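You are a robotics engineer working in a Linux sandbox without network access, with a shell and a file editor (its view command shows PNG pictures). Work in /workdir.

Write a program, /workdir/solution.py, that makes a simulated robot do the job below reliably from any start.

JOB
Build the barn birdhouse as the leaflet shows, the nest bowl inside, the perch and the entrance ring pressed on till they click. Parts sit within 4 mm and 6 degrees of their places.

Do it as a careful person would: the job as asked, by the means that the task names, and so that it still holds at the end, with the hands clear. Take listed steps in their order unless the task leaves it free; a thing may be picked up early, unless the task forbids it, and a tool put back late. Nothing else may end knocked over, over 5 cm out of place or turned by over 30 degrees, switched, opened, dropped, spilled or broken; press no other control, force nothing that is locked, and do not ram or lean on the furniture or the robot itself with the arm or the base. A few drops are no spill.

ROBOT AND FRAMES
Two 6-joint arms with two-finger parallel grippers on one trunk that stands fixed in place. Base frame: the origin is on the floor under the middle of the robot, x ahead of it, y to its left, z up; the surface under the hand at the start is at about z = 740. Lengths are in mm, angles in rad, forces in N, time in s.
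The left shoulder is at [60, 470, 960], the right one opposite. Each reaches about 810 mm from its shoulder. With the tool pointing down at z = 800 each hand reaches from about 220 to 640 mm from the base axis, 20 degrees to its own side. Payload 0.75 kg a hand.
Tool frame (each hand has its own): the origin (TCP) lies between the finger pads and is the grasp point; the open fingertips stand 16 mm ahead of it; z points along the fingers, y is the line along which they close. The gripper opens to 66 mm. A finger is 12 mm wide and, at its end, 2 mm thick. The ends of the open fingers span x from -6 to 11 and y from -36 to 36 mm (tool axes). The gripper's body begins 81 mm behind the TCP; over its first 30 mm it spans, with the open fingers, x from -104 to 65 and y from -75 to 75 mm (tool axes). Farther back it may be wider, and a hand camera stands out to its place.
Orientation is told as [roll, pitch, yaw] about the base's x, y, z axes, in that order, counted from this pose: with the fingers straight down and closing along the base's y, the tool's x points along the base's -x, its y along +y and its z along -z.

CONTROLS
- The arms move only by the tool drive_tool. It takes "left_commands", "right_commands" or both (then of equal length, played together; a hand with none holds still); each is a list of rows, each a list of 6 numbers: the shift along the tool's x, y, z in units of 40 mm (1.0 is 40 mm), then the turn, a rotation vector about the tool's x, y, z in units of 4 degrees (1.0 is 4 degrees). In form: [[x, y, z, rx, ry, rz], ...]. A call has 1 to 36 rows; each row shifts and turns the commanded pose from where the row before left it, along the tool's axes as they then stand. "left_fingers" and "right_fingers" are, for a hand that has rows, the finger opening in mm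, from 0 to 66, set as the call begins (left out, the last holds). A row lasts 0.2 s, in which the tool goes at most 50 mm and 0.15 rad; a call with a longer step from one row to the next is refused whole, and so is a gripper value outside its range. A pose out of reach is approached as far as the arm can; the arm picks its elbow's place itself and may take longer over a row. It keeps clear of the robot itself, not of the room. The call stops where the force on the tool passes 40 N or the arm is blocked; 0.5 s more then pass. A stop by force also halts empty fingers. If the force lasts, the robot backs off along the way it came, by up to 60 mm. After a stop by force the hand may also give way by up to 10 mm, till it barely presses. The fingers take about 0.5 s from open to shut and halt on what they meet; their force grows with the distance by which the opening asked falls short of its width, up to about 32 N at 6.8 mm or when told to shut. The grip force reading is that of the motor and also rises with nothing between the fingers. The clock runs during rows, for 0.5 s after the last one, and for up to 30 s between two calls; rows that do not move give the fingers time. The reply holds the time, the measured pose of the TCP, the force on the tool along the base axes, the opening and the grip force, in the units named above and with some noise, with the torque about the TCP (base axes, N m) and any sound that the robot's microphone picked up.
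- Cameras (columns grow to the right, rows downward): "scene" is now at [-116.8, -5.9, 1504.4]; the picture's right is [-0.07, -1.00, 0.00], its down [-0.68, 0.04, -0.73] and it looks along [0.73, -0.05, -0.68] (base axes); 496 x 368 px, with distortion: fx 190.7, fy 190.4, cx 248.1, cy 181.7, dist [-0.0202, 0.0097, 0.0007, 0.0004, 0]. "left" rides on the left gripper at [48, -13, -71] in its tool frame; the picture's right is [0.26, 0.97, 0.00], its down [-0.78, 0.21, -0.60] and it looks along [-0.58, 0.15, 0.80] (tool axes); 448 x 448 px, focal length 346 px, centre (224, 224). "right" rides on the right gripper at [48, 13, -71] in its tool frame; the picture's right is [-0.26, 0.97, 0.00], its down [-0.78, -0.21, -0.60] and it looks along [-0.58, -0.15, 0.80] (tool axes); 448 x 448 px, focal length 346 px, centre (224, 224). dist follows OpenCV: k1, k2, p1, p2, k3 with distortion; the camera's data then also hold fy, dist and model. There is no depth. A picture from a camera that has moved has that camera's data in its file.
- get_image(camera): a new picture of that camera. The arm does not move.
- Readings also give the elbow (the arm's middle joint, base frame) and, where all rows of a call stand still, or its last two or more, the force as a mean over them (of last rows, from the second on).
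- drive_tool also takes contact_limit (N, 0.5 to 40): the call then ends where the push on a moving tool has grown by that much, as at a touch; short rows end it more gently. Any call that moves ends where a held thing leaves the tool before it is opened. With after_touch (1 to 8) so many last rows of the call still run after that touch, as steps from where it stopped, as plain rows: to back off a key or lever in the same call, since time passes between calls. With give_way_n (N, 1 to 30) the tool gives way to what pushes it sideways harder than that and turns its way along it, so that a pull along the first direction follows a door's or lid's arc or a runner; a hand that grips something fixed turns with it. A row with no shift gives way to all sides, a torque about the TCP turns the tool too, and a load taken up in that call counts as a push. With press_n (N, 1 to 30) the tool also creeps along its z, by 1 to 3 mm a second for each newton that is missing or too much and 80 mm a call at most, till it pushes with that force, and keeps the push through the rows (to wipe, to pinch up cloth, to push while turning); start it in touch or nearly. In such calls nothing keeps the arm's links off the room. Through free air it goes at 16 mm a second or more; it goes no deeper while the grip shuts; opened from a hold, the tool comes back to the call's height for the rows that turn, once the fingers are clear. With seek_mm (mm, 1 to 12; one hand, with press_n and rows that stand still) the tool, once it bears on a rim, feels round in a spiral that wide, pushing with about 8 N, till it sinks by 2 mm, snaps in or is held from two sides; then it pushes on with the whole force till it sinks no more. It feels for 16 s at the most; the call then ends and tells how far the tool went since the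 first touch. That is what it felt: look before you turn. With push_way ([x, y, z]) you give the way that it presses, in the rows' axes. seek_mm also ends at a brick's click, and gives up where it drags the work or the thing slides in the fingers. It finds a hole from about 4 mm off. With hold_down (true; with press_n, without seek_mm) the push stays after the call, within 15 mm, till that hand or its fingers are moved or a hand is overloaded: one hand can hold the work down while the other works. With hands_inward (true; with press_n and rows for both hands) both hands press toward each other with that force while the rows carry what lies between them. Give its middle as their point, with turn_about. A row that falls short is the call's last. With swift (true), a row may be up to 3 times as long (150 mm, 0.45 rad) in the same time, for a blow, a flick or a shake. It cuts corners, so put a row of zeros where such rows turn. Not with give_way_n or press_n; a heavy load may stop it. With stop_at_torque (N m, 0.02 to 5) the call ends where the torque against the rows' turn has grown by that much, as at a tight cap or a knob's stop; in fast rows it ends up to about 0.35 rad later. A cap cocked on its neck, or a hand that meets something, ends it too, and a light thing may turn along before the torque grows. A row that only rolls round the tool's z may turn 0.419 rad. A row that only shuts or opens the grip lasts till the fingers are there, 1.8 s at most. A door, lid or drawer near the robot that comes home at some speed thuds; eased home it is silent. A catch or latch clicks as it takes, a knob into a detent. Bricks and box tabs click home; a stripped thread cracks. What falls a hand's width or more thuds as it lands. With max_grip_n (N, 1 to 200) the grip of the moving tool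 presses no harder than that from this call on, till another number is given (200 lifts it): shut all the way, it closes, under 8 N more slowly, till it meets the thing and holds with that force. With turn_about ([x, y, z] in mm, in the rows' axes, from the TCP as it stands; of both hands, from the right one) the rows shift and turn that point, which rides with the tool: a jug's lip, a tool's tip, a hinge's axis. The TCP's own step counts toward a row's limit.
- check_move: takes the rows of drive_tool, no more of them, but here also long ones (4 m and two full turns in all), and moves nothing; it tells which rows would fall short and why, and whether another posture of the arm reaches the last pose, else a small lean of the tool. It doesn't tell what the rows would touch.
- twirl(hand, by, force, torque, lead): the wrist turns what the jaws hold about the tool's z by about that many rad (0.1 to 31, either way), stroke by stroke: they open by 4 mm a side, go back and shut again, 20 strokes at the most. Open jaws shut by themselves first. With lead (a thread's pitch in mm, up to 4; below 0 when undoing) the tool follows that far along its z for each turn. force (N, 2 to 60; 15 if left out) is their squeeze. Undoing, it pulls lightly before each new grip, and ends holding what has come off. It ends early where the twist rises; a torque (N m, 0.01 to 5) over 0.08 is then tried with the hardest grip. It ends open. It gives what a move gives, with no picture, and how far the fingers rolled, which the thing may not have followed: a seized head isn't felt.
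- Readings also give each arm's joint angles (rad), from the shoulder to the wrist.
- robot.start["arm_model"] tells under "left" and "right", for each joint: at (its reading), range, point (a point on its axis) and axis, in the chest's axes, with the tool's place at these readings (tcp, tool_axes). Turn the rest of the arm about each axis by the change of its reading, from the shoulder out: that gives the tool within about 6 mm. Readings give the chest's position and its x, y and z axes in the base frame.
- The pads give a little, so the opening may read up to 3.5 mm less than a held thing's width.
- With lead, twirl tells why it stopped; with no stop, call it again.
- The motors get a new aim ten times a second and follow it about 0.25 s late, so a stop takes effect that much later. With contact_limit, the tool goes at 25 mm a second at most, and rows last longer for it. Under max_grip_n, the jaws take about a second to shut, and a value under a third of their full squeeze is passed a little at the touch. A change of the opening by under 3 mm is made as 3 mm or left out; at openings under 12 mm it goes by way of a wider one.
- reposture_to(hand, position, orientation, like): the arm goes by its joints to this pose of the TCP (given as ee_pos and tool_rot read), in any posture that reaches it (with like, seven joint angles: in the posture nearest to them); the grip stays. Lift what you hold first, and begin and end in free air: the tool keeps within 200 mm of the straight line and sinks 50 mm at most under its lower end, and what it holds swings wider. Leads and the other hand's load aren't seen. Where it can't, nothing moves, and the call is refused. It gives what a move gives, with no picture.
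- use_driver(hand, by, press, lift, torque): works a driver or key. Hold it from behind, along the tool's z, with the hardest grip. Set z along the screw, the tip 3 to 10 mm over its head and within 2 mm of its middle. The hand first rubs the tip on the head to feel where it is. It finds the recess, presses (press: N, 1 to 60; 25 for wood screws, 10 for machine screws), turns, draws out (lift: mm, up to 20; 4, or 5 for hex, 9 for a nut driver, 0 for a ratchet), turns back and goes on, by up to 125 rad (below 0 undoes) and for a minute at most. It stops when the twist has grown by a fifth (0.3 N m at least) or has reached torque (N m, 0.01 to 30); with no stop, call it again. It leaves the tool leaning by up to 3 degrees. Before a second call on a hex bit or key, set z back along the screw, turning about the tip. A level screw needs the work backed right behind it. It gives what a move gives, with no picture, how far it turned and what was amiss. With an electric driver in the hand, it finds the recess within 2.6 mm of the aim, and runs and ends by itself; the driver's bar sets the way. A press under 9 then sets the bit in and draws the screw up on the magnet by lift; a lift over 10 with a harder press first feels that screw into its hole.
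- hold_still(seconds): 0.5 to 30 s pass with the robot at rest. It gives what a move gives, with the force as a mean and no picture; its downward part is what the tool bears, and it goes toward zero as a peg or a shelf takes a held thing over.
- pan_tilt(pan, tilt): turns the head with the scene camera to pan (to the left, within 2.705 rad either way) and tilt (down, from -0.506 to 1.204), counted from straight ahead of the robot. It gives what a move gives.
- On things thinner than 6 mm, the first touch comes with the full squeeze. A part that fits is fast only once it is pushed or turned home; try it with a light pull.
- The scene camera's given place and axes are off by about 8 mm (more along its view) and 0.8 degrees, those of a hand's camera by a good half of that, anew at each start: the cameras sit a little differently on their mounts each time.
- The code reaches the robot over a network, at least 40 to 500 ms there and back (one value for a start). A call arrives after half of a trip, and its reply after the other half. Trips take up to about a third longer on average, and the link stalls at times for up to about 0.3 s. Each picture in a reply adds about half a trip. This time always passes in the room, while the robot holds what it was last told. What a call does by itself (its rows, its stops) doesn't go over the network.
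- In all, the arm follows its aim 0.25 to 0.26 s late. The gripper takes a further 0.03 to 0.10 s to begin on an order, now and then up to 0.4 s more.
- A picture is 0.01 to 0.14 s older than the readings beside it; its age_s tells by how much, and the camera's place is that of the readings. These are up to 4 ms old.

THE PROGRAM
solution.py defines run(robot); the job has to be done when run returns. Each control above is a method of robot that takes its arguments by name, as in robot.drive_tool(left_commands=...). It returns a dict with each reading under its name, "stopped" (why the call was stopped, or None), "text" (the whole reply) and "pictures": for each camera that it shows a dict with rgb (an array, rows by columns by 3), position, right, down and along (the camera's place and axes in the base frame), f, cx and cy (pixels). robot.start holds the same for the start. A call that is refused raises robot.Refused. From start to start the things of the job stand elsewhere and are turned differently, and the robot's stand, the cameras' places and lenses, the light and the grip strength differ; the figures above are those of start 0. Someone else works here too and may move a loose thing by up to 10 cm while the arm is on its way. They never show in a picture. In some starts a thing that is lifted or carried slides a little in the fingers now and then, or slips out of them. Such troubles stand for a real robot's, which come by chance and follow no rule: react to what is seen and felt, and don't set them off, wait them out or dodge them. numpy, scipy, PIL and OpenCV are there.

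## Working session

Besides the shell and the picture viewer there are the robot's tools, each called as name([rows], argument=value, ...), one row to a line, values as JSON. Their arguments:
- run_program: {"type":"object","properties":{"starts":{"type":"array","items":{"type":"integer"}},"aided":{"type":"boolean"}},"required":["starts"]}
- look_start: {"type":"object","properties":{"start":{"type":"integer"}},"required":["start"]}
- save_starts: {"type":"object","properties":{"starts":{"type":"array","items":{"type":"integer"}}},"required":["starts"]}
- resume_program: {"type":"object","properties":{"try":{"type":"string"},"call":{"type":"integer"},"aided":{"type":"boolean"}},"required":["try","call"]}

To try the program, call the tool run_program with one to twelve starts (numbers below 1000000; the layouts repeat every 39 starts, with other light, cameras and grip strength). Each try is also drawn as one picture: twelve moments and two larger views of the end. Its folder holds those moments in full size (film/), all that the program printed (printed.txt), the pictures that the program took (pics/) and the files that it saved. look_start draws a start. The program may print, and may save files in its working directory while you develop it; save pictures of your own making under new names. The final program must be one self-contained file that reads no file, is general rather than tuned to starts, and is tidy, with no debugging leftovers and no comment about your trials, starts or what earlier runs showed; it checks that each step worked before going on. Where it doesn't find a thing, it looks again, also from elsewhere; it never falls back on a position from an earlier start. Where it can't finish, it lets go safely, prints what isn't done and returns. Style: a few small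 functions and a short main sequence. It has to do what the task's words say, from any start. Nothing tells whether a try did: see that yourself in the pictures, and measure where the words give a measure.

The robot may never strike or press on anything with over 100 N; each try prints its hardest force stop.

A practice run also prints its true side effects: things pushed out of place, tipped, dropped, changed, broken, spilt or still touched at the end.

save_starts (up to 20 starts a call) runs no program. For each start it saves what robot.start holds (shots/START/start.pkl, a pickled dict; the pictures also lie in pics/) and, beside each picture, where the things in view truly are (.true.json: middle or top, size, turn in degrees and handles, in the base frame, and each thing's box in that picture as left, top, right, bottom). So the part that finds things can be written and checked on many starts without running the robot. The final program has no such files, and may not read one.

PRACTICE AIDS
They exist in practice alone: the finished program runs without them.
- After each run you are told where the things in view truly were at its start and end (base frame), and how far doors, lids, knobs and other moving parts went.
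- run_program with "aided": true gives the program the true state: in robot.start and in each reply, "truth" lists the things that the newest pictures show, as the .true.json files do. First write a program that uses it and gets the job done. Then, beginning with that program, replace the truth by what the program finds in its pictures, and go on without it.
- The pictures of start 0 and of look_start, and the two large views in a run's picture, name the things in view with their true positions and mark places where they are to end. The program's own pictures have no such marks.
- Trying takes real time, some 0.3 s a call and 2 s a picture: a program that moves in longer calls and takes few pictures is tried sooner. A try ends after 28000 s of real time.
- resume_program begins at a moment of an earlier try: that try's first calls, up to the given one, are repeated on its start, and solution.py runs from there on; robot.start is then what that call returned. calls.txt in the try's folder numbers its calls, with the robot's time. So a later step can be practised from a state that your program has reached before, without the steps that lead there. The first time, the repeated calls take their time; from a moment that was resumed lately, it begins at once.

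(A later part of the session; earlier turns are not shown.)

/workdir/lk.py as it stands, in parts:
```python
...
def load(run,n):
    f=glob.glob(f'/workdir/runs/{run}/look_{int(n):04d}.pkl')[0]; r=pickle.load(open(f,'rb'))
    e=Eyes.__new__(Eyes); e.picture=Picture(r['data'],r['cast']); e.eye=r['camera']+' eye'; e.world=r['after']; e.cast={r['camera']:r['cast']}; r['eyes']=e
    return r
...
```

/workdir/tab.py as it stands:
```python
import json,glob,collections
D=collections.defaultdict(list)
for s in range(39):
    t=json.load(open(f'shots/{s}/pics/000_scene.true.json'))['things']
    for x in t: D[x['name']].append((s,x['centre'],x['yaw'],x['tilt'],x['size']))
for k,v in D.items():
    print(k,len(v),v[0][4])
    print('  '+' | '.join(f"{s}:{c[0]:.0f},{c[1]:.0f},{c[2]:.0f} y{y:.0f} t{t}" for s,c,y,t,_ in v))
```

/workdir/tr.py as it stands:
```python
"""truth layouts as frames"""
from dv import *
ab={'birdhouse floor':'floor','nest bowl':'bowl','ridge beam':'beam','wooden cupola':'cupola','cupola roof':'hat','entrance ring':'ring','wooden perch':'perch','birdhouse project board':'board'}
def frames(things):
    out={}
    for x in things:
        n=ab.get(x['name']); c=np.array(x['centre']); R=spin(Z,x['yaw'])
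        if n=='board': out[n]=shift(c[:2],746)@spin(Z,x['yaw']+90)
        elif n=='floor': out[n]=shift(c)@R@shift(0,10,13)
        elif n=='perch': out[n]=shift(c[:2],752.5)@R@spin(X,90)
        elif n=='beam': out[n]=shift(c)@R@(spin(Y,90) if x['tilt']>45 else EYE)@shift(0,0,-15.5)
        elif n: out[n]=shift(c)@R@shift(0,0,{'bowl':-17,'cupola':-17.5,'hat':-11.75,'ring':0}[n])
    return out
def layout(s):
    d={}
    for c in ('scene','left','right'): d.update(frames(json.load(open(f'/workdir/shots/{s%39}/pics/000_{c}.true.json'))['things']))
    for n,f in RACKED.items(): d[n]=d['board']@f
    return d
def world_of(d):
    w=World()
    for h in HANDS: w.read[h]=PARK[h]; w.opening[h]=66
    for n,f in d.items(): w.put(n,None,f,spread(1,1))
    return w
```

View /workdir/start0/pics/000_scene.png

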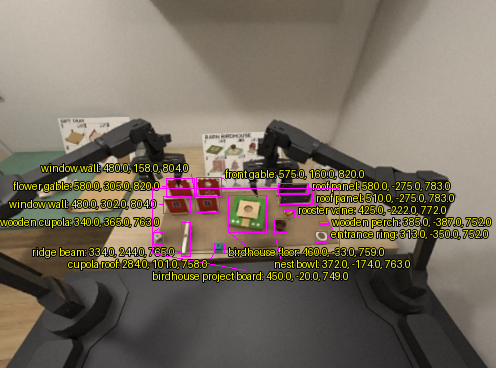

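```bash
cd /workdir && cat dv.py ed.py build.py; ls runs; python tab.py | head -60; python - <<'E'
import json
d=json.load(open('shots/2/pics/000_scene.true.json'))
for t in d['things']: print({k:v for k,v in t.items() if k!='box'})
E
```

```text
"""dev views"""
import sys,os,pickle,json,time,glob
sys.path.insert(0,'/workdir')
import build
from bird import *
np.set_printoptions(precision=2,suppress=True,linewidth=190)
def draw(pic,items,k=2,crop=None,back=None,rot=True,col=(255,255,0),step=1):
    im=cv2.resize(pic.rgb[...,::-1],None,fx=k,fy=k,interpolation=cv2.INTER_CUBIC); back=pic.render(items,back)
    for sh,M in items:
        o=Outline(pic,sh,M,back,most=9999)
        for u in o.pixels[::step]: cv2.circle(im,tuple(np.int32(((u+.5)*k-.5)*16)),int(6*min(k,2)),col,-1,shift=4)
    if crop is not None: im=im[int(crop[1]*k):int(crop[3]*k),int(crop[0]*k):int(crop[2]*k)]
    return np.ascontiguousarray(im[::-1,::-1]) if rot else im
def montage(ims,cols,out='/workdir/v/a.png'):
    h=max(i.shape[0] for i in ims);w=max(i.shape[1] for i in ims); o=np.zeros((-(-len(ims)//cols)*h,cols*w,3),np.uint8)
    for k,i in enumerate(ims): o[k//cols*h:k//cols*h+i.shape[0],k%cols*w:k%cols*w+i.shape[1]]=i
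    cv2.imwrite(out,o)
def label(im,s): cv2.putText(im,str(s),(4,14),0,.45,(0,0,0),3); cv2.putText(im,str(s),(4,14),0,.45,(255,255,255),1); return im
def sub(f,a,b,n=1):
    f=f if '.' in f else __import__('glob').glob(f'/workdir/src/{f}*.py')[0]
    s=open(f).read(); assert s.count(a)>=1,(f,a); assert n==0 or s.count(a)==1,(f,'many',a); open(f,'w').write(s.replace(a,b))
import glob
src=''.join(open(f).read().rstrip('\n')+'\n\n' for f in sorted(glob.glob('/workdir/src/s*.py'))).rstrip('\n')+'\n'
open('/workdir/bird.py','w').write(src)
002_start1
004_start0
005_start0
006_start0
007_start1
008_start33
009_start1
009_start33
010_start0
010_start21
010_start3
010_start5
011_start10
011_start2
012_start10
012_start2
013_start2
014_start2
015_start2
016_start2
017_start2
018_start2
birdhouse floor 39 [160.0, 180.0, 26.0]
  0:460,-33,759 y-103 t0 | 1:391,-113,759 y-89 t0 | 2:470,-20,759 y-90 t0 | 3:394,-40,759 y-171 t0 | 4:441,-48,759 y2 t0 | 5:567,-1,759 y-96 t0 | 6:412,23,759 y-90 t0 | 7:470,-20,759 y-90 t0 | 8:488,-46,759 y104 t0 | 9:422,-124,759 y-55 t0 | 10:470,-20,759 y-90 t0 | 11:417,81,759 y90 t0 | 12:530,-36,759 y-167 t0 | 13:383,-141,759 y-1 t0 | 14:597,-29,759 y178 t0 | 15:521,-92,759 y-94 t0 | 16:420,-20,759 y-90 t0 | 17:492,-18,759 y70 t0 | 18:404,-129,759 y89 t0 | 19:486,-89,759 y179 t0 | 20:544,14,759 y-91 t0 | 21:563,-175,759 y-108 t0 | 22:564,-114,759 y42 t0 | 23:571,44,759 y-80 t0 | 24:420,30,759 y-90 t0 | 25:471,-34,759 y-90 t0 | 26:420,30,759 y-90 t0 | 27:555,-19,759 y11 t0 | 28:479,-102,759 y-17 t0 | 29:401,-71,759 y-165 t0 | 30:500,-147,759 y-120 t0 | 31:523,-56,759 y8 t0 | 32:479,-115,759 y12 t0 | 33:391,44,759 y175 t0 | 34:420,-120,759 y-90 t0 | 35:403,16,759 y10 t0 | 36:566,-283,759 y6 t0 | 37:380,-119,759 y-107 t0 | 38:409,-34,759 y0 t0
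nest bowl 39 [53.0, 53.0, 34.0]
  0:372,-174,763 y97 t0 | 1:360,-252,763 y-179 t0 | 2:415,-152,763 y-37 t0 | 3:648,-60,763 y-109 t0 | 4:547,-199,763 y107 t0 | 5:407,-118,763 y-98 t0 | 6:586,25,763 y-127 t0 | 7:637,-71,763 y-101 t0 | 8:392,-187,763 y-90 t0 | 9:603,-155,763 y-115 t0 | 10:390,-180,763 y-90 t0 | 11:627,-89,763 y69 t0 | 12:389,54,763 y-97 t0 | 13:578,-151,763 y-31 t0 | 14:392,-149,763 y136 t0 | 15:390,-230,763 y-90 t0 | 16:585,37,763 y-97 t0 | 17:340,-130,763 y-90 t0 | 18:561,-225,763 y56 t0 | 19:370,-241,763 y21 t0 | 20:390,-130,763 y-90 t0 | 21:457,-7,763 y94 t0 | 22:387,-129,763 y20 t0 | 23:408,-149,763 y77 t0 | 24:370,-94,763 y87 t0 | 25:390,-180,763 y-90 t0 | 26:340,-130,763 y-90 t0 | 27:405,-140,763 y169 t0 | 28:336,-235,763 y-91 t0 | 29:390,-280,763 y-90 t0 | 30:340,-280,763 y-90 t0 | 31:390,-180,763 y-90 t0 | 32:460,-277,763 y116 t0 | 33:354,-109,763 y-12 t0 | 34:590,-188,763 y-74 t0 | 35:417,-152,763 y92 t0 | 36:426,-156,763 y158 t0 | 37:586,-171,763 y38 t0 | 38:585,-186,763 y51 t0
front gable 39 [116.0, 147.0, 17.0]
  0:575,160,820 y-90 t90 | 1:577,55,820 y-89 t90 | 2:625,160,820 y-90 t90 | 3:625,160,820 y-90 t90 | 4:675,110,820 y-90 t90 | 5:620,208,820 y-89 t90 | 6:569,202,820 y-90 t90 | 7:625,160,820 y-90 t90 | 8:627,153,820 y-90 t90 | 9:625,60,820 y-90 t90 | 10:625,160,820 y-90 t90 | 11:625,210,820 y-90 t90 | 12:622,159,820 y-90 t90 | 13:575,60,820 y-90 t90 | 14:625,210,820 y-90 t90 | 15:625,110,820 y-90 t90 | 16:575,160,820 y-90 t90 | 17:575,210,820 y-90 t90 | 18:574,50,820 y-90 t90 | 19:575,110,820 y-90 t90 | 20:625,210,820 y-90 t90 | 21:625,60,820 y-90 t90 | 22:625,110,820 y-90 t90 | 23:625,210,820 y-90 t90 | 24:575,210,820 y-90 t90 | 25:625,160,820 y-90 t90 | 26:575,210,820 y-90 t90 | 27:625,160,820 y-90 t90 | 28:575,102,820 y-91 t90 | 29:625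,60,820 y-90 t90 | 30:575,60,820 y-90 t90 | 31:625,160,820 y-90 t90 | 32:668,56,820 y-89 t90 | 33:575,210,820 y-90 t90 | 34:575,60,820 y-90 t90 | 35:625,160,820 y-90 t90 | 36:626,-45,820 y-90 t90 | 37:575,60,820 y-90 t90 | 38:625,110,820 y-90 t90
flower gable 39 [116.0, 8.0, 147.0]
  0:580,305,820 y-90 t0 | 1:580,200,820 y-89 t0 | 2:630,305,820 y-90 t0 | 3:630,305,820 y-90 t0 | 4:680,255,820 y-90 t0 | 5:622,353,820 y-89 t0 | 6:574,347,820 y-90 t0 | 7:630,305,820 y-90 t0 | 8:632,298,820 y-90 t0 | 9:630,205,820 y-90 t0 | 10:630,305,820 y-90 t0 | 11:630,355,820 y-90 t0 | 12:626,304,820 y-90 t0 | 13:580,205,820 y-90 t0 | 14:630,355,820 y-90 t0 | 15:630,255,820 y-90 t0 | 16:580,305,820 y-90 t0 | 17:580,355,820 y-90 t0 | 18:579,195,820 y-90 t0 | 19:580,255,820 y-90 t0 | 20:630,355,820 y-90 t0 | 21:630,205,820 y-90 t0 | 22:630,255,820 y-90 t0 | 23:630,355,820 y-90 t0 | 24:580,355,820 y-90 t0 | 25:630,305,820 y-90 t0 | 26:580,355,820 y-90 t0 | 27:630,305,820 y-90 t0 | 28:581,247,820 y-91 t0 | 29:630,205,820 y-90 t0 | 30:580,205,820 y-90 t0 | 31:630,305,820 y-90 t0 | 32:670,201,820 y-89 t0 | 33:580,355,820 y-90 t0 | 34:580,205,820 y-90 t0 | 35:630,305,820 y-90 t0 | 36:631,100,820 y-90 t0 | 37:580,205,820 y-90 t0 | 38:630,255,820 y-90 t0
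window wall 78 [99.0, 8.0, 116.0]
  0:480,302,804 y-90 t0 | 0:480,158,804 y-90 t0 | 1:480,196,804 y-89 t0 | 1:481,52,804 y-89 t0 | 2:530,302,804 y-90 t0 | 2:530,158,804 y-90 t0 | 3:530,302,804 y-90 t0 | 3:530,158,804 y-90 t0 | 4:580,252,804 y-90 t0 | 4:580,108,804 y-90 t0 | 5:522,348,804 y-89 t0 | 5:525,204,804 y-89 t0 | 6:474,345,804 y-90 t0 | 6:473,201,804 y-90 t0 | 7:530,302,804 y-90 t0 | 7:530,158,804 y-90 t0 | 8:532,295,804 y-90 t0 | 8:532,151,804 y-90 t0 | 9:530,202,804 y-90 t0 | 9:530,58,804 y-90 t0 | 10:530,302,804 y-90 t0 | 10:530,158,804 y-90 t0 | 11:530,352,804 y-90 t0 | 11:530,208,804 y-90 t0 | 12:526,301,804 y-90 t0 | 12:526,157,804 y-90 t0 | 13:480,202,804 y-90 t0 | 13:480,58,804 y-90 t0 | 14:530,352,804 y-90 t0 | 14:530,208,804 y-90 t0 | 15:530,252,804 y-90 t0 | 15:530,108,804 y-90 t0 | 16:480,302,804 y-90 t0 | 16:480,158,804 y-90 t0 | 17:480,352,804 y-90 t0 | 17:480,208,804 y-90 t0 | 18:479,192,804 y-90 t0 | 18:478,48,804 y-90 t0 | 19:480,252,804 y-90 t0 | 19:480,108,804 y-90 t0 | 20:530,352,804 y-90 t0 | 20:530,208,804 y-90 t0 | 21:530,202,804 y-90 t0 | 21:530,58,804 y-90 t0 | 22:530,252,804 y-90 t0 | 22:530,108,804 y-90 t0 | 23:530,352,804 y-90 t0 | 23:530,208,804 y-90 t0 | 24:480,352,804 y-90 t0 | 24:480,208,804 y-90 t0 | 25:530,302,804 y-90 t0 | 25:530,158,804 y-90 t0 | 26:480,352,804 y-90 t0 | 26:480,208,804 y-90 t0 | 27:530,302,804 y-90 t0 | 27:530,158,804 y-90 t0 | 28:481,245,804 y-91 t0 | 28:480,101,804 y-91 t0 | 29:530,202,804 y-90 t0 | 29:530,58,804 y-90 t0 | 30:480,202,804 y-90 t0 | 30:480,58,804 y-90 t0 | 31:530,302,804 y-90 t0 | 31:530,158,804 y-90 t0 | 32:570,197,804 y-89 t0 | 32:572,53,804 y-89 t0 | 33:480,352,804 y-90 t0 | 33:480,208,804 y-90 t0 | 34:480,202,804 y-90 t0 | 34:480,58,804 y-90 t0 | 35:530,302,804 y-90 t0 | 35:530,158,804 y-90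 t0 | 36:531,97,804 y-90 t0 | 36:531,-47,804 y-90 t0 | 37:480,202,804 y-90 t0 | 37:480,58,804 y-90 t0 | 38:530,252,804 y-90 t0 | 38:530,108,804 y-90 t0
roof panel 78 [74.0, 152.0, 8.0]
  0:580,-275,783 y-170 t90 | 0:510,-275,783 y-170 t90 | 1:586,-380,783 y-91 t90 | 1:516,-380,783 y-91 t90 | 2:630,-275,783 y-158 t90 | 2:560,-275,783 y-158 t90 | 3:630,-275,783 y-22 t90 | 3:560,-275,783 y-22 t90 | 4:680,-325,783 y-23 t90 | 4:610,-325,783 y-23 t90 | 5:635,-226,783 y-175 t90 | 5:565,-228,783 y-175 t90 | 6:571,-233,783 y-158 t90 | 6:501,-233,783 y-158 t90 | 7:630,-275,783 y-158 t90 | 7:560,-275,783 y-158 t90 | 8:632,-282,783 y-168 t90 | 8:562,-282,783 y-168 t90 | 9:630,-375,783 y-59 t90 | 9:560,-375,783 y-59 t90 | 10:630,-275,783 y-156 t90 | 10:560,-275,783 y-156 t90 | 11:630,-225,783 y-60 t90 | 11:560,-225,783 y-60 t90 | 12:628,-276,783 y-173 t90 | 12:558,-276,783 y-173 t90 | 13:580,-375,783 y-102 t90 | 13:510,-375,783 y-102 t90 | 14:630,-225,783 y-180 t90 | 14:560,-225,783 y-180 t90 | 15:630,-325,783 y-174 t90 | 15:560,-325,783 y-174 t90 | 16:580,-275,783 y-161 t90 | 16:510,-275,783 y-161 t90 | 17:580,-225,783 y-178 t90 | 17:510,-225,783 y-178 t90 | 18:578,-385,783 y-159 t90 | 18:508,-385,783 y-159 t90 | 19:580,-325,783 y-175 t90 | 19:510,-325,783 y-175 t90 | 20:630,-225,783 y-174 t90 | 20:560,-225,783 y-174 t90 | 21:630,-375,783 y-179 t90 | 21:560,-375,783 y-179 t90 | 22:630,-325,783 y-177 t90 | 22:560,-325,783 y-177 t90 | 23:630,-225,783 y-173 t90 | 23:560,-225,783 y-173 t90 | 24:580,-225,783 y-160 t90 | 24:510,-225,783 y-160 t90 | 25:630,-275,783 y-166 t90 | 25:560,-275,783 y-166 t90 | 26:580,-225,783 y-159 t90 | 26:510,-225,783 y-159 t90 | 27:630,-275,783 y-173 t90 | 27:560,-275,783 y-173 t90 | 28:575,-333,783 y-175 t90 | 28:505,-332,783 y-175 t90 | 29:630,-375,783 y-38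 t90 | 29:560,-375,783 y-38 t90 | 30:580,-375,783 y-175 t90 | 30:510,-375,783 y-175 t90 | 31:630,-275,783 y-175 t90 | 31:560,-275,783 y-175 t90 | 32:679,-379,783 y-103 t90 | 32:609,-380,783 y-103 t90 | 33:580,-225,783 y-121 t90 | 33:510,-225,783 y-121 t90 | 34:580,-375,783 y-160 t90 | 34:510,-375,783 y-160 t90 | 35:630,-275,783 y-34 t90 | 35:560,-275,783 y-34 t90 | 36:630,-480,783 y-178 t90 | 36:560,-480,783 y-178 t90 | 37:580,-375,783 y-98 t90 | 37:510,-375,783 y-98 t90 | 38:630,-325,783 y-39 t90 | 38:560,-325,783 y-39 t90
ridge beam 39 [14.0, 152.0, 39.0]
  0:334,244,765 y-87 t0 | 1:345,137,765 y-93 t0 | 2:471,175,765 y25 t0 | 3:438,161,765 y22 t0 | 4:739,224,747 y178 t90 | 5:446,205,765 y137 t0 | 6:362,292,765 y179 t0 | 7:390,183,765 y-44 t0 | 8:402,210,765 y115 t0 | 9:440,130,765 y0 t0 | 10:440,230,765 y0 t0 | 11:353,256,765 y-143 t0 | 12:434,177,765 y-123 t0 | 13:391,84,765 y0 t0 | 14:297,290,747 y176 t90 | 15:382,73,765 y124 t0 | 16:446,162,765 y-174 t0 | 17:390,280,765 y0 t0 | 18:426,93,765 y17 t0 | 19:430,136,765 y-16 t0 | 20:377,171,765 y-87 t0 | 21:297,140,747 y-177 t90 | 22:445,112,765 y2 t0 | 23:424,230,765 y86 t0 | 24:418,214,765 y165 t0 | 25:583,167,765 y9 t0 | 26:401,217,765 y169 t0 | 27:428,197,765 y168 t0 | 28:426,198,765 y-24 t0 | 29:440,130,765 y0 t0 | 30:390,130,765 y0 t0 | 31:355,197,765 y-138 t0 | 32:480,155,765 y-164 t0 | 33:430,237,765 y13 t0 | 34:282,-40,765 y167 t0 | 35:437,256,765 y0 t0 | 36:475,-9,765 y-165 t0 | 37:423,126,765 y6 t0 | 38:332,239,765 y2 t0
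wooden cupola 36 [28.0, 28.0, 35.0]
  0:340,365,763 y-139 t0 | 1:407,204,763 y-10 t0 | 2:359,364,763 y-17 t0 | 4:444,306,763 y-81 t0 | 5:373,384,763 y-115 t0 | 6:324,415,763 y-120 t0 | 7:370,372,763 y-118 t0 | 8:484,347,763 y93 t0 | 9:426,320,757 y20 t0 | 10:493,348,763 y42 t0 | 11:505,455,757 y-122 t0 | 12:356,361,763 y-103 t0 | 13:340,273,763 y-111 t0 | 14:386,373,763 y-104 t0 | 15:420,346,761 y55 t11 | 16:312,325,763 y14 t0 | 17:353,335,763 y-90 t0 | 19:384,276,763 y-147 t0 | 20:479,394,763 y178 t0 | 21:578,294,761 y-3 t15 | 22:447,255,763 y-25 t0 | 23:452,384,763 y-121 t0 | 24:435,380,763 y-153 t0 | 25:383,318,763 y8 t0 | 26:387,400,763 y-150 t0 | 27:438,313,763 y73 t0 | 28:363,320,763 y12 t0 | 29:385,278,763 y-153 t0 | 30:523,264,763 y46 t0 | 31:405,307,763 y-89 t0 | 33:430,349,763 y127 t0 | 34:414,275,763 y67 t0 | 35:508,391,761 y-178 t17 | 36:448,183,762 y27 t16 | 37:377,251,763 y-29 t0 | 38:426,329,763 y23 t0
cupola roof 37 [38.0, 38.0, 24.0]
  0:284,101,758 y177 t0 | 1:299,193,758 y134 t0 | 2:340,301,758 y-179 t0 | 3:422,281,758 y-93 t0 | 4:463,136,758 y-26 t0 | 5:328,-64,758 y-103 t15 | 6:276,5,758 y-28 t0 | 7:333,20,758 y124 t0 | 8:352,100,758 y144 t0 | 9:323,68,757 y-36 t11 | 10:340,351,758 y70 t0 | 11:485,289,758 y114 t0 | 12:365,-82,758 y-47 t0 | 13:299,106,758 y-141 t0 | 15:377,182,758 y-96 t0 | 16:303,222,758 y-147 t0 | 17:302,40,758 y58 t0 | 18:627,142,757 y33 t10 | 19:316,-120,758 y-178 t0 | 20:383,281,758 y85 t0 | 21:322,17,757 y-27 t11 | 22:489,169,758 y93 t0 | 23:372,158,758 y18 t0 | 24:340,237,758 y30 t0 | 25:347,199,758 y-72 t0 | 26:432,333,758 y-101 t0 | 28:291,44,758 y128 t0 | 29:581,171,758 y16 t0 | 30:300,143,758 y85 t0 | 31:366,35,758 y113 t0 | 32:393,279,757 y125 t11 | 33:286,433,758 y65 t14 | 34:289,138,758 y154 t0 | 35:355,348,758 y-79 t0 |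 36:339,38,758 y92 t0 | 37:293,29,758 y72 t0 | 38:369,105,758 y-52 t0
rooster vane 39 [49.0, 6.0, 53.0]
  0:425,-222,772 y-90 t0 | 1:430,-328,772 y-89 t0 | 2:475,-221,772 y-90 t0 | 3:475,-221,772 y-90 t0 | 4:525,-271,772 y-90 t0 | 5:478,-176,772 y-89 t0 | 6:416,-179,772 y-90 t0 | 7:475,-221,772 y-90 t0 | 8:477,-228,772 y-90 t0 | 9:475,-322,772 y-90 t0 | 10:475,-221,772 y-90 t0 | 11:475,-171,772 y-90 t0 | 12:472,-223,772 y-90 t0 | 13:425,-322,772 y-90 t0 | 14:475,-172,772 y-90 t0 | 15:475,-271,772 y-90 t0 | 16:425,-222,772 y-90 t0 | 17:425,-172,772 y-90 t0 | 18:423,-331,772 y-90 t0 | 19:425,-272,772 y-90 t0 | 20:475,-171,772 y-90 t0 | 21:475,-321,772 y-90 t0 | 22:475,-271,772 y-90 t0 | 23:475,-171,772 y-90 t0 | 24:425,-171,772 y-90 t0 | 25:475,-221,772 y-90 t0 | 26:425,-172,772 y-90 t0 | 27:475,-221,772 y-90 t0 | 28:420,-278,772 y-91 t0 | 29:475,-322,772 y-90 t0 | 30:425,-321,772 y-90 t0 | 31:475,-222,772 y-90 t0 | 32:523,-328,772 y-89 t0 | 33:425,-172,772 y-90 t0 | 34:425,-322,772 y-90 t0 | 35:475,-222,772 y-90 t0 | 36:475,-426,772 y-90 t0 | 37:425,-322,772 y-90 t0 | 38:475,-272,772 y-90 t0
entrance ring 39 [48.0, 48.0, 12.0]
  0:313,-350,752 y109 t0 | 1:320,-333,752 y151 t0 | 2:500,-302,752 y-158 t0 | 3:481,-305,752 y-138 t0 | 4:412,-270,752 y12 t0 | 5:329,-132,751 y-160 t14 | 6:332,-198,752 y113 t0 | 7:333,-154,752 y-150 t0 | 8:375,-295,752 y-22 t0 | 9:354,-351,752 y-24 t0 | 10:331,-261,752 y-116 t0 | 11:341,-259,752 y107 t0 | 12:357,-301,752 y-161 t0 | 13:314,-294,752 y77 t0 | 14:361,-303,752 y1 t0 | 15:379,-299,752 y-166 t0 | 16:353,-296,752 y144 t0 | 17:306,-239,752 y41 t0 | 18:271,-184,751 y-80 t12 | 19:271,-368,750 y13 t11 | 20:358,-319,752 y-35 t0 | 21:422,-370,752 y-94 t0 | 22:418,-317,752 y-176 t0 | 23:390,-220,752 y-90 t0 | 24:288,-255,752 y-67 t0 | 25:420,-268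,752 y-7 t0 | 26:284,-249,752 y86 t0 | 27:325,-9,751 y170 t13 | 28:348,-349,752 y-60 t0 | 29:328,-371,752 y119 t14 | 30:281,-395,752 y129 t0 | 31:324,-280,751 y73 t12 | 32:474,-356,752 y6 t0 | 33:379,-214,752 y-18 t0 | 34:467,-387,752 y-5 t0 | 35:336,-331,752 y31 t0 | 36:334,-263,752 y51 t0 | 37:325,-339,752 y-156 t0 | 38:425,-316,752 y28 t0
wooden perch 35 [13.0, 13.0, 36.0]
  0:385,-387,752 y-8 t90 | 1:477,-453,752 y133 t90 | 2:371,-326,752 y73 t90 | 4:432,-434,752 y-39 t90 | 5:535,-312,752 y80 t90 | 6:321,-288,752 y67 t90 | 7:577,-386,752 y162 t90 | 8:433,-407,752 y-74 t90 | 10:510,-316,752 y-136 t90 | 11:511,-275,752 y-113 t90 | 13:448,-415,752 y70 t90 | 14:459,-316,752 y2 t90 | 15:589,-440,752 y-138 t90 | 16:341,-385,752 y-173 t90 | 17:469,-359,752 y45 t90 | 18:461,-439,752 y28 t90 | 19:484,-437,752 y-161 t90 | 20:475,-375,751 y-17 t108 | 21:511,-492,752 y169 t90 | 22:527,-365,752 y-35 t90 | 23:384,-346,752 y-41 t90 | 24:378,-273,752 y-180 t90 | 26:377,-310,752 y-46 t90 | 27:367,-321,752 y-10 t90 | 28:336,-450,752 y-94 t90 | 29:431,-450,752 y-169 t90 | 30:391,-511,752 y96 t90 | 31:490,-401,752 y-155 t90 | 32:509,-528,752 y5 t113 | 33:367,-326,752 y71 t90 | 34:439,-475,752 y121 t90 | 35:447,-400,752 y-106 t90 | 36:393,-604,752 y-87 t90 | 37:435,-510,752 y59 t90 | 38:507,-467,752 y-35 t90
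birdhouse project board 39 [800.0, 340.0, 18.0]
  0:450,-20,749 y-90 t0 | 1:453,-126,749 y-89 t0 | 2:500,-20,749 y-90 t0 | 3:500,-20,749 y-90 t0 | 4:550,-70,749 y-90 t0 | 5:499,26,749 y-89 t0 | 6:442,23,749 y-90 t0 | 7:500,-20,749 y-90 t0 | 8:502,-27,749 y-90 t0 | 9:500,-120,749 y-90 t0 | 10:500,-20,749 y-90 t0 | 11:500,30,749 y-90 t0 | 12:497,-21,749 y-90 t0 | 13:450,-120,749 y-90 t0 | 14:500,30,749 y-90 t0 | 15:500,-70,749 y-90 t0 | 16:450,-20,749 y-90 t0 | 17:450,30,749 y-90 t0 | 18:448,-130,749 y-90 t0 | 19:450,-70,749 y-90 t0 | 20:500,30,749 y-90 t0 | 21:500,-120,749 y-90 t0 | 22:500,-70,749 y-90 t0 | 23:500,30,749 y-90 t0 | 24:450,30,749 y-90 t0 | 25:500,-20,749 y-90 t0 | 26:450,30,749 y-90 t0 | 27:500,-20,749 y-90 t0 | 28:448,-77,749 y-91 t0 | 29:500,-120,749 y-90 t0 | 30:450,-120,749 y-90 t0 | 31:500,-20,749 y-90 t0 | 32:545,-126,749 y-89 t0 | 33:450,30,749 y-90 t0 | 34:450,-120,749 y-90 t0 | 35:500,-20,749 y-90 t0 | 36:500,-225,749 y-90 t0 | 37:450,-120,749 y-90 t0 | 38:500,-70,749 y-90 t0
birdhouse leaflet 6 [420.0, 193.0, 265.0]
  6:761,4,873 y-86 t0 | 13:744,-107,873 y-93 t0 | 17:765,10,873 y-87 t0 | 19:747,-164,873 y-88 t0 | 29:818,-218,873 y-89 t0 | 37:751,-62,873 y-91 t0
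{'name': 'birdhouse floor', 'centre': [470.0, -20.0, 759.0], 'size': [160.0, 180.0, 26.0], 'yaw': -90.0, 'tilt': 0, 'foot_top_z': [746.0, 772.0]}
{'name': 'nest bowl', 'centre': [415.0, -152.0, 763.0], 'size': [53.0, 53.0, 34.0], 'yaw': -37.0, 'tilt': 0, 'foot_top_z': [746.0, 780.0]}
{'name': 'front gable', 'centre': [625.0, 160.0, 820.0], 'size': [116.0, 147.0, 17.0], 'yaw': -90.0, 'tilt': 90, 'foot_top_z': [746.0, 893.0]}
{'name': 'flower gable', 'centre': [630.0, 305.0, 820.0], 'size': [116.0, 8.0, 147.0], 'yaw': -90.0, 'tilt': 0, 'foot_top_z': [746.0, 893.0]}
{'name': 'window wall', 'centre': [530.0, 302.0, 804.0], 'size': [99.0, 8.0, 116.0], 'yaw': -90.0, 'tilt': 0, 'foot_top_z': [746.0, 862.0]}
{'name': 'roof panel', 'centre': [630.0, -275.0, 783.0], 'size': [74.0, 152.0, 8.0], 'yaw': -158.0, 'tilt': 90, 'foot_top_z': [746.0, 820.0]}
{'name': 'window wall', 'centre': [530.0, 158.0, 804.0], 'size': [99.0, 8.0, 116.0], 'yaw': -90.0, 'tilt': 0, 'foot_top_z': [746.0, 862.0]}
{'name': 'roof panel', 'centre': [560.0, -275.0, 783.0], 'size': [74.0, 152.0, 8.0], 'yaw': -158.0, 'tilt': 90, 'foot_top_z': [746.0, 820.0]}
{'name': 'ridge beam', 'centre': [471.0, 175.0, 765.0], 'size': [14.0, 152.0, 39.0], 'yaw': 25.0, 'tilt': 0, 'foot_top_z': [746.0, 785.0]}
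{'name': 'wooden cupola', 'centre': [359.0, 364.0, 763.0], 'size': [28.0, 28.0, 35.0], 'yaw': -17.0, 'tilt': 0, 'foot_top_z': [746.0, 781.0]}
{'name': 'cupola roof', 'centre': [340.0, 301.0, 758.0], 'size': [38.0, 38.0, 24.0], 'yaw': -179.0, 'tilt': 0, 'foot_top_z': [746.0, 770.0]}
{'name': 'rooster vane', 'centre': [475.0, -221.0, 772.0], 'size': [49.0, 6.0, 53.0], 'yaw': -90.0, 'tilt': 0, 'foot_top_z': [746.0, 799.0]}
{'name': 'entrance ring', 'centre': [500.0, -302.0, 752.0], 'size': [48.0, 48.0, 12.0], 'yaw': -158.0, 'tilt': 0, 'foot_top_z': [746.0, 758.0]}
{'name': 'wooden perch', 'centre': [371.0, -326.0, 752.0], 'size': [13.0, 13.0, 36.0], 'yaw': 73.0, 'tilt': 90, 'foot_top_z': [746.0, 759.0]}
{'name': 'birdhouse project board', 'centre': [500.0, -20.0, 749.0], 'size': [800.0, 340.0, 18.0], 'yaw': -90.0, 'tilt': 0, 'foot_top_z': [740.0, 758.0]}
```

```bash
cd /workdir && (python plan39.py $(seq 0 2 38) > /tmp/a.txt 2>&1 & python plan39.py $(seq 1 2 38) > /tmp/b.txt 2>&1; wait; cat /tmp/a.txt /tmp/b.txt | sort -n)
```

```text
0 [hat -11 12l (310,130,180)] 3s
1 !!!the perch is out of reach 3s
2 front 2l secon 4r 1s
3 [beam -4 12l (420,155,60)] bowl 4r front 2l secon 4r 2s
4 flowe -17r!!! front -17l!!! beam -9l!!! first 3r secon -17l!!! 1s
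5 [bowl 3 11r (402,-151,51)] [hat -30 11r (363,-201,-119)] [floor 3l (419,25,-89)] !!!the perch is out of reach 9s
6 [hat -38 11l (302,148,150)] 2s
7 [hat -37 10l (420,130,-90)] front 2l !!!the perch is out of reach 3s
8 [hat -19 11l (382,148,120)] front 0l!!! perch 4r secon 3r 2s
9 [beam -38 12l (440,155,60)] [hat -20 11l (360,130,0)] front -8l!!! secon 1r 3s
10 front 2l secon 4r 1s
11 bowl 3r flowe 4l secon 4r 1s
12 [bowl -65 11r (417,-146,-170)] [hat -33 11r (357,-171,-60)] [floor 7r (397,4,90)] front 4l secon 4r 5s
13 [beam -48 12l (390,155,60)] [hat -13 12l (310,130,-0)] !!!the perch is out of reach 4s
14 [floor 5r (420,30,-90)] flowe 4l beam -5l!!! secon 4r 5s
15 [beam -39 11l (440,155,120)] front -4l!!! !!!the perch is out of reach 4s
16 bowl 3l 1s
17 [hat -49 11l (310,130,-90)] 4s
18 [beam -8 11l (428,120,90)] !!!the perch is out of reach 3s
19 [beam -27 8l (390,155,-60)] !!!the perch is out of reach 4s
20 flowe 4l secon 4r 2s
21 !!!the beam is out of reach 2s
22 [beam -42 11l (420,155,60)] front -4l!!! secon 2r 3s
23 [floor 6l (420,5,-90)] flowe 4l secon 4r 7s
24 [bowl -21 11r (370,-145,-140)] 3s
25 front 2l secon 4r 1s
26 perch 2r 2s
27 [ring -28 11r (360,-220,150)] front 2l secon 4r 2s
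28 [hat -48 11l (312,150,119)] !!!the perch is out of reach 6s
29 [beam -38 12l (440,155,60)] front -8l!!! secon 1r 3s
30 [beam -38 12l (390,155,60)] 2s
31 [hat -67 10l (460,130,90)] front 2l secon 4r 3s
32 [beam -12 12l (480,148,-119)] flowe -17r!!! front -17l!!! first 3r secon -17l!!! vane 4r 2s
33 [bowl -7 12r (350,-145,10)] 2s
34 [beam -34 10l (370,155,-120)] !!!the perch is out of reach 2s
35 front 2l secon 4r 1s
36 [beam -30 3l (380,-225,-150)] [hat -37 11l (360,150,-90)] flowe -5l!!! front -17l!!! first 3r secon -10r!!! vane 4r 4s
37 !!!the beam is out of reach 0s
38 [hat -14 11l (380,130,90)] front -4l!!! secon 2r 2s
```

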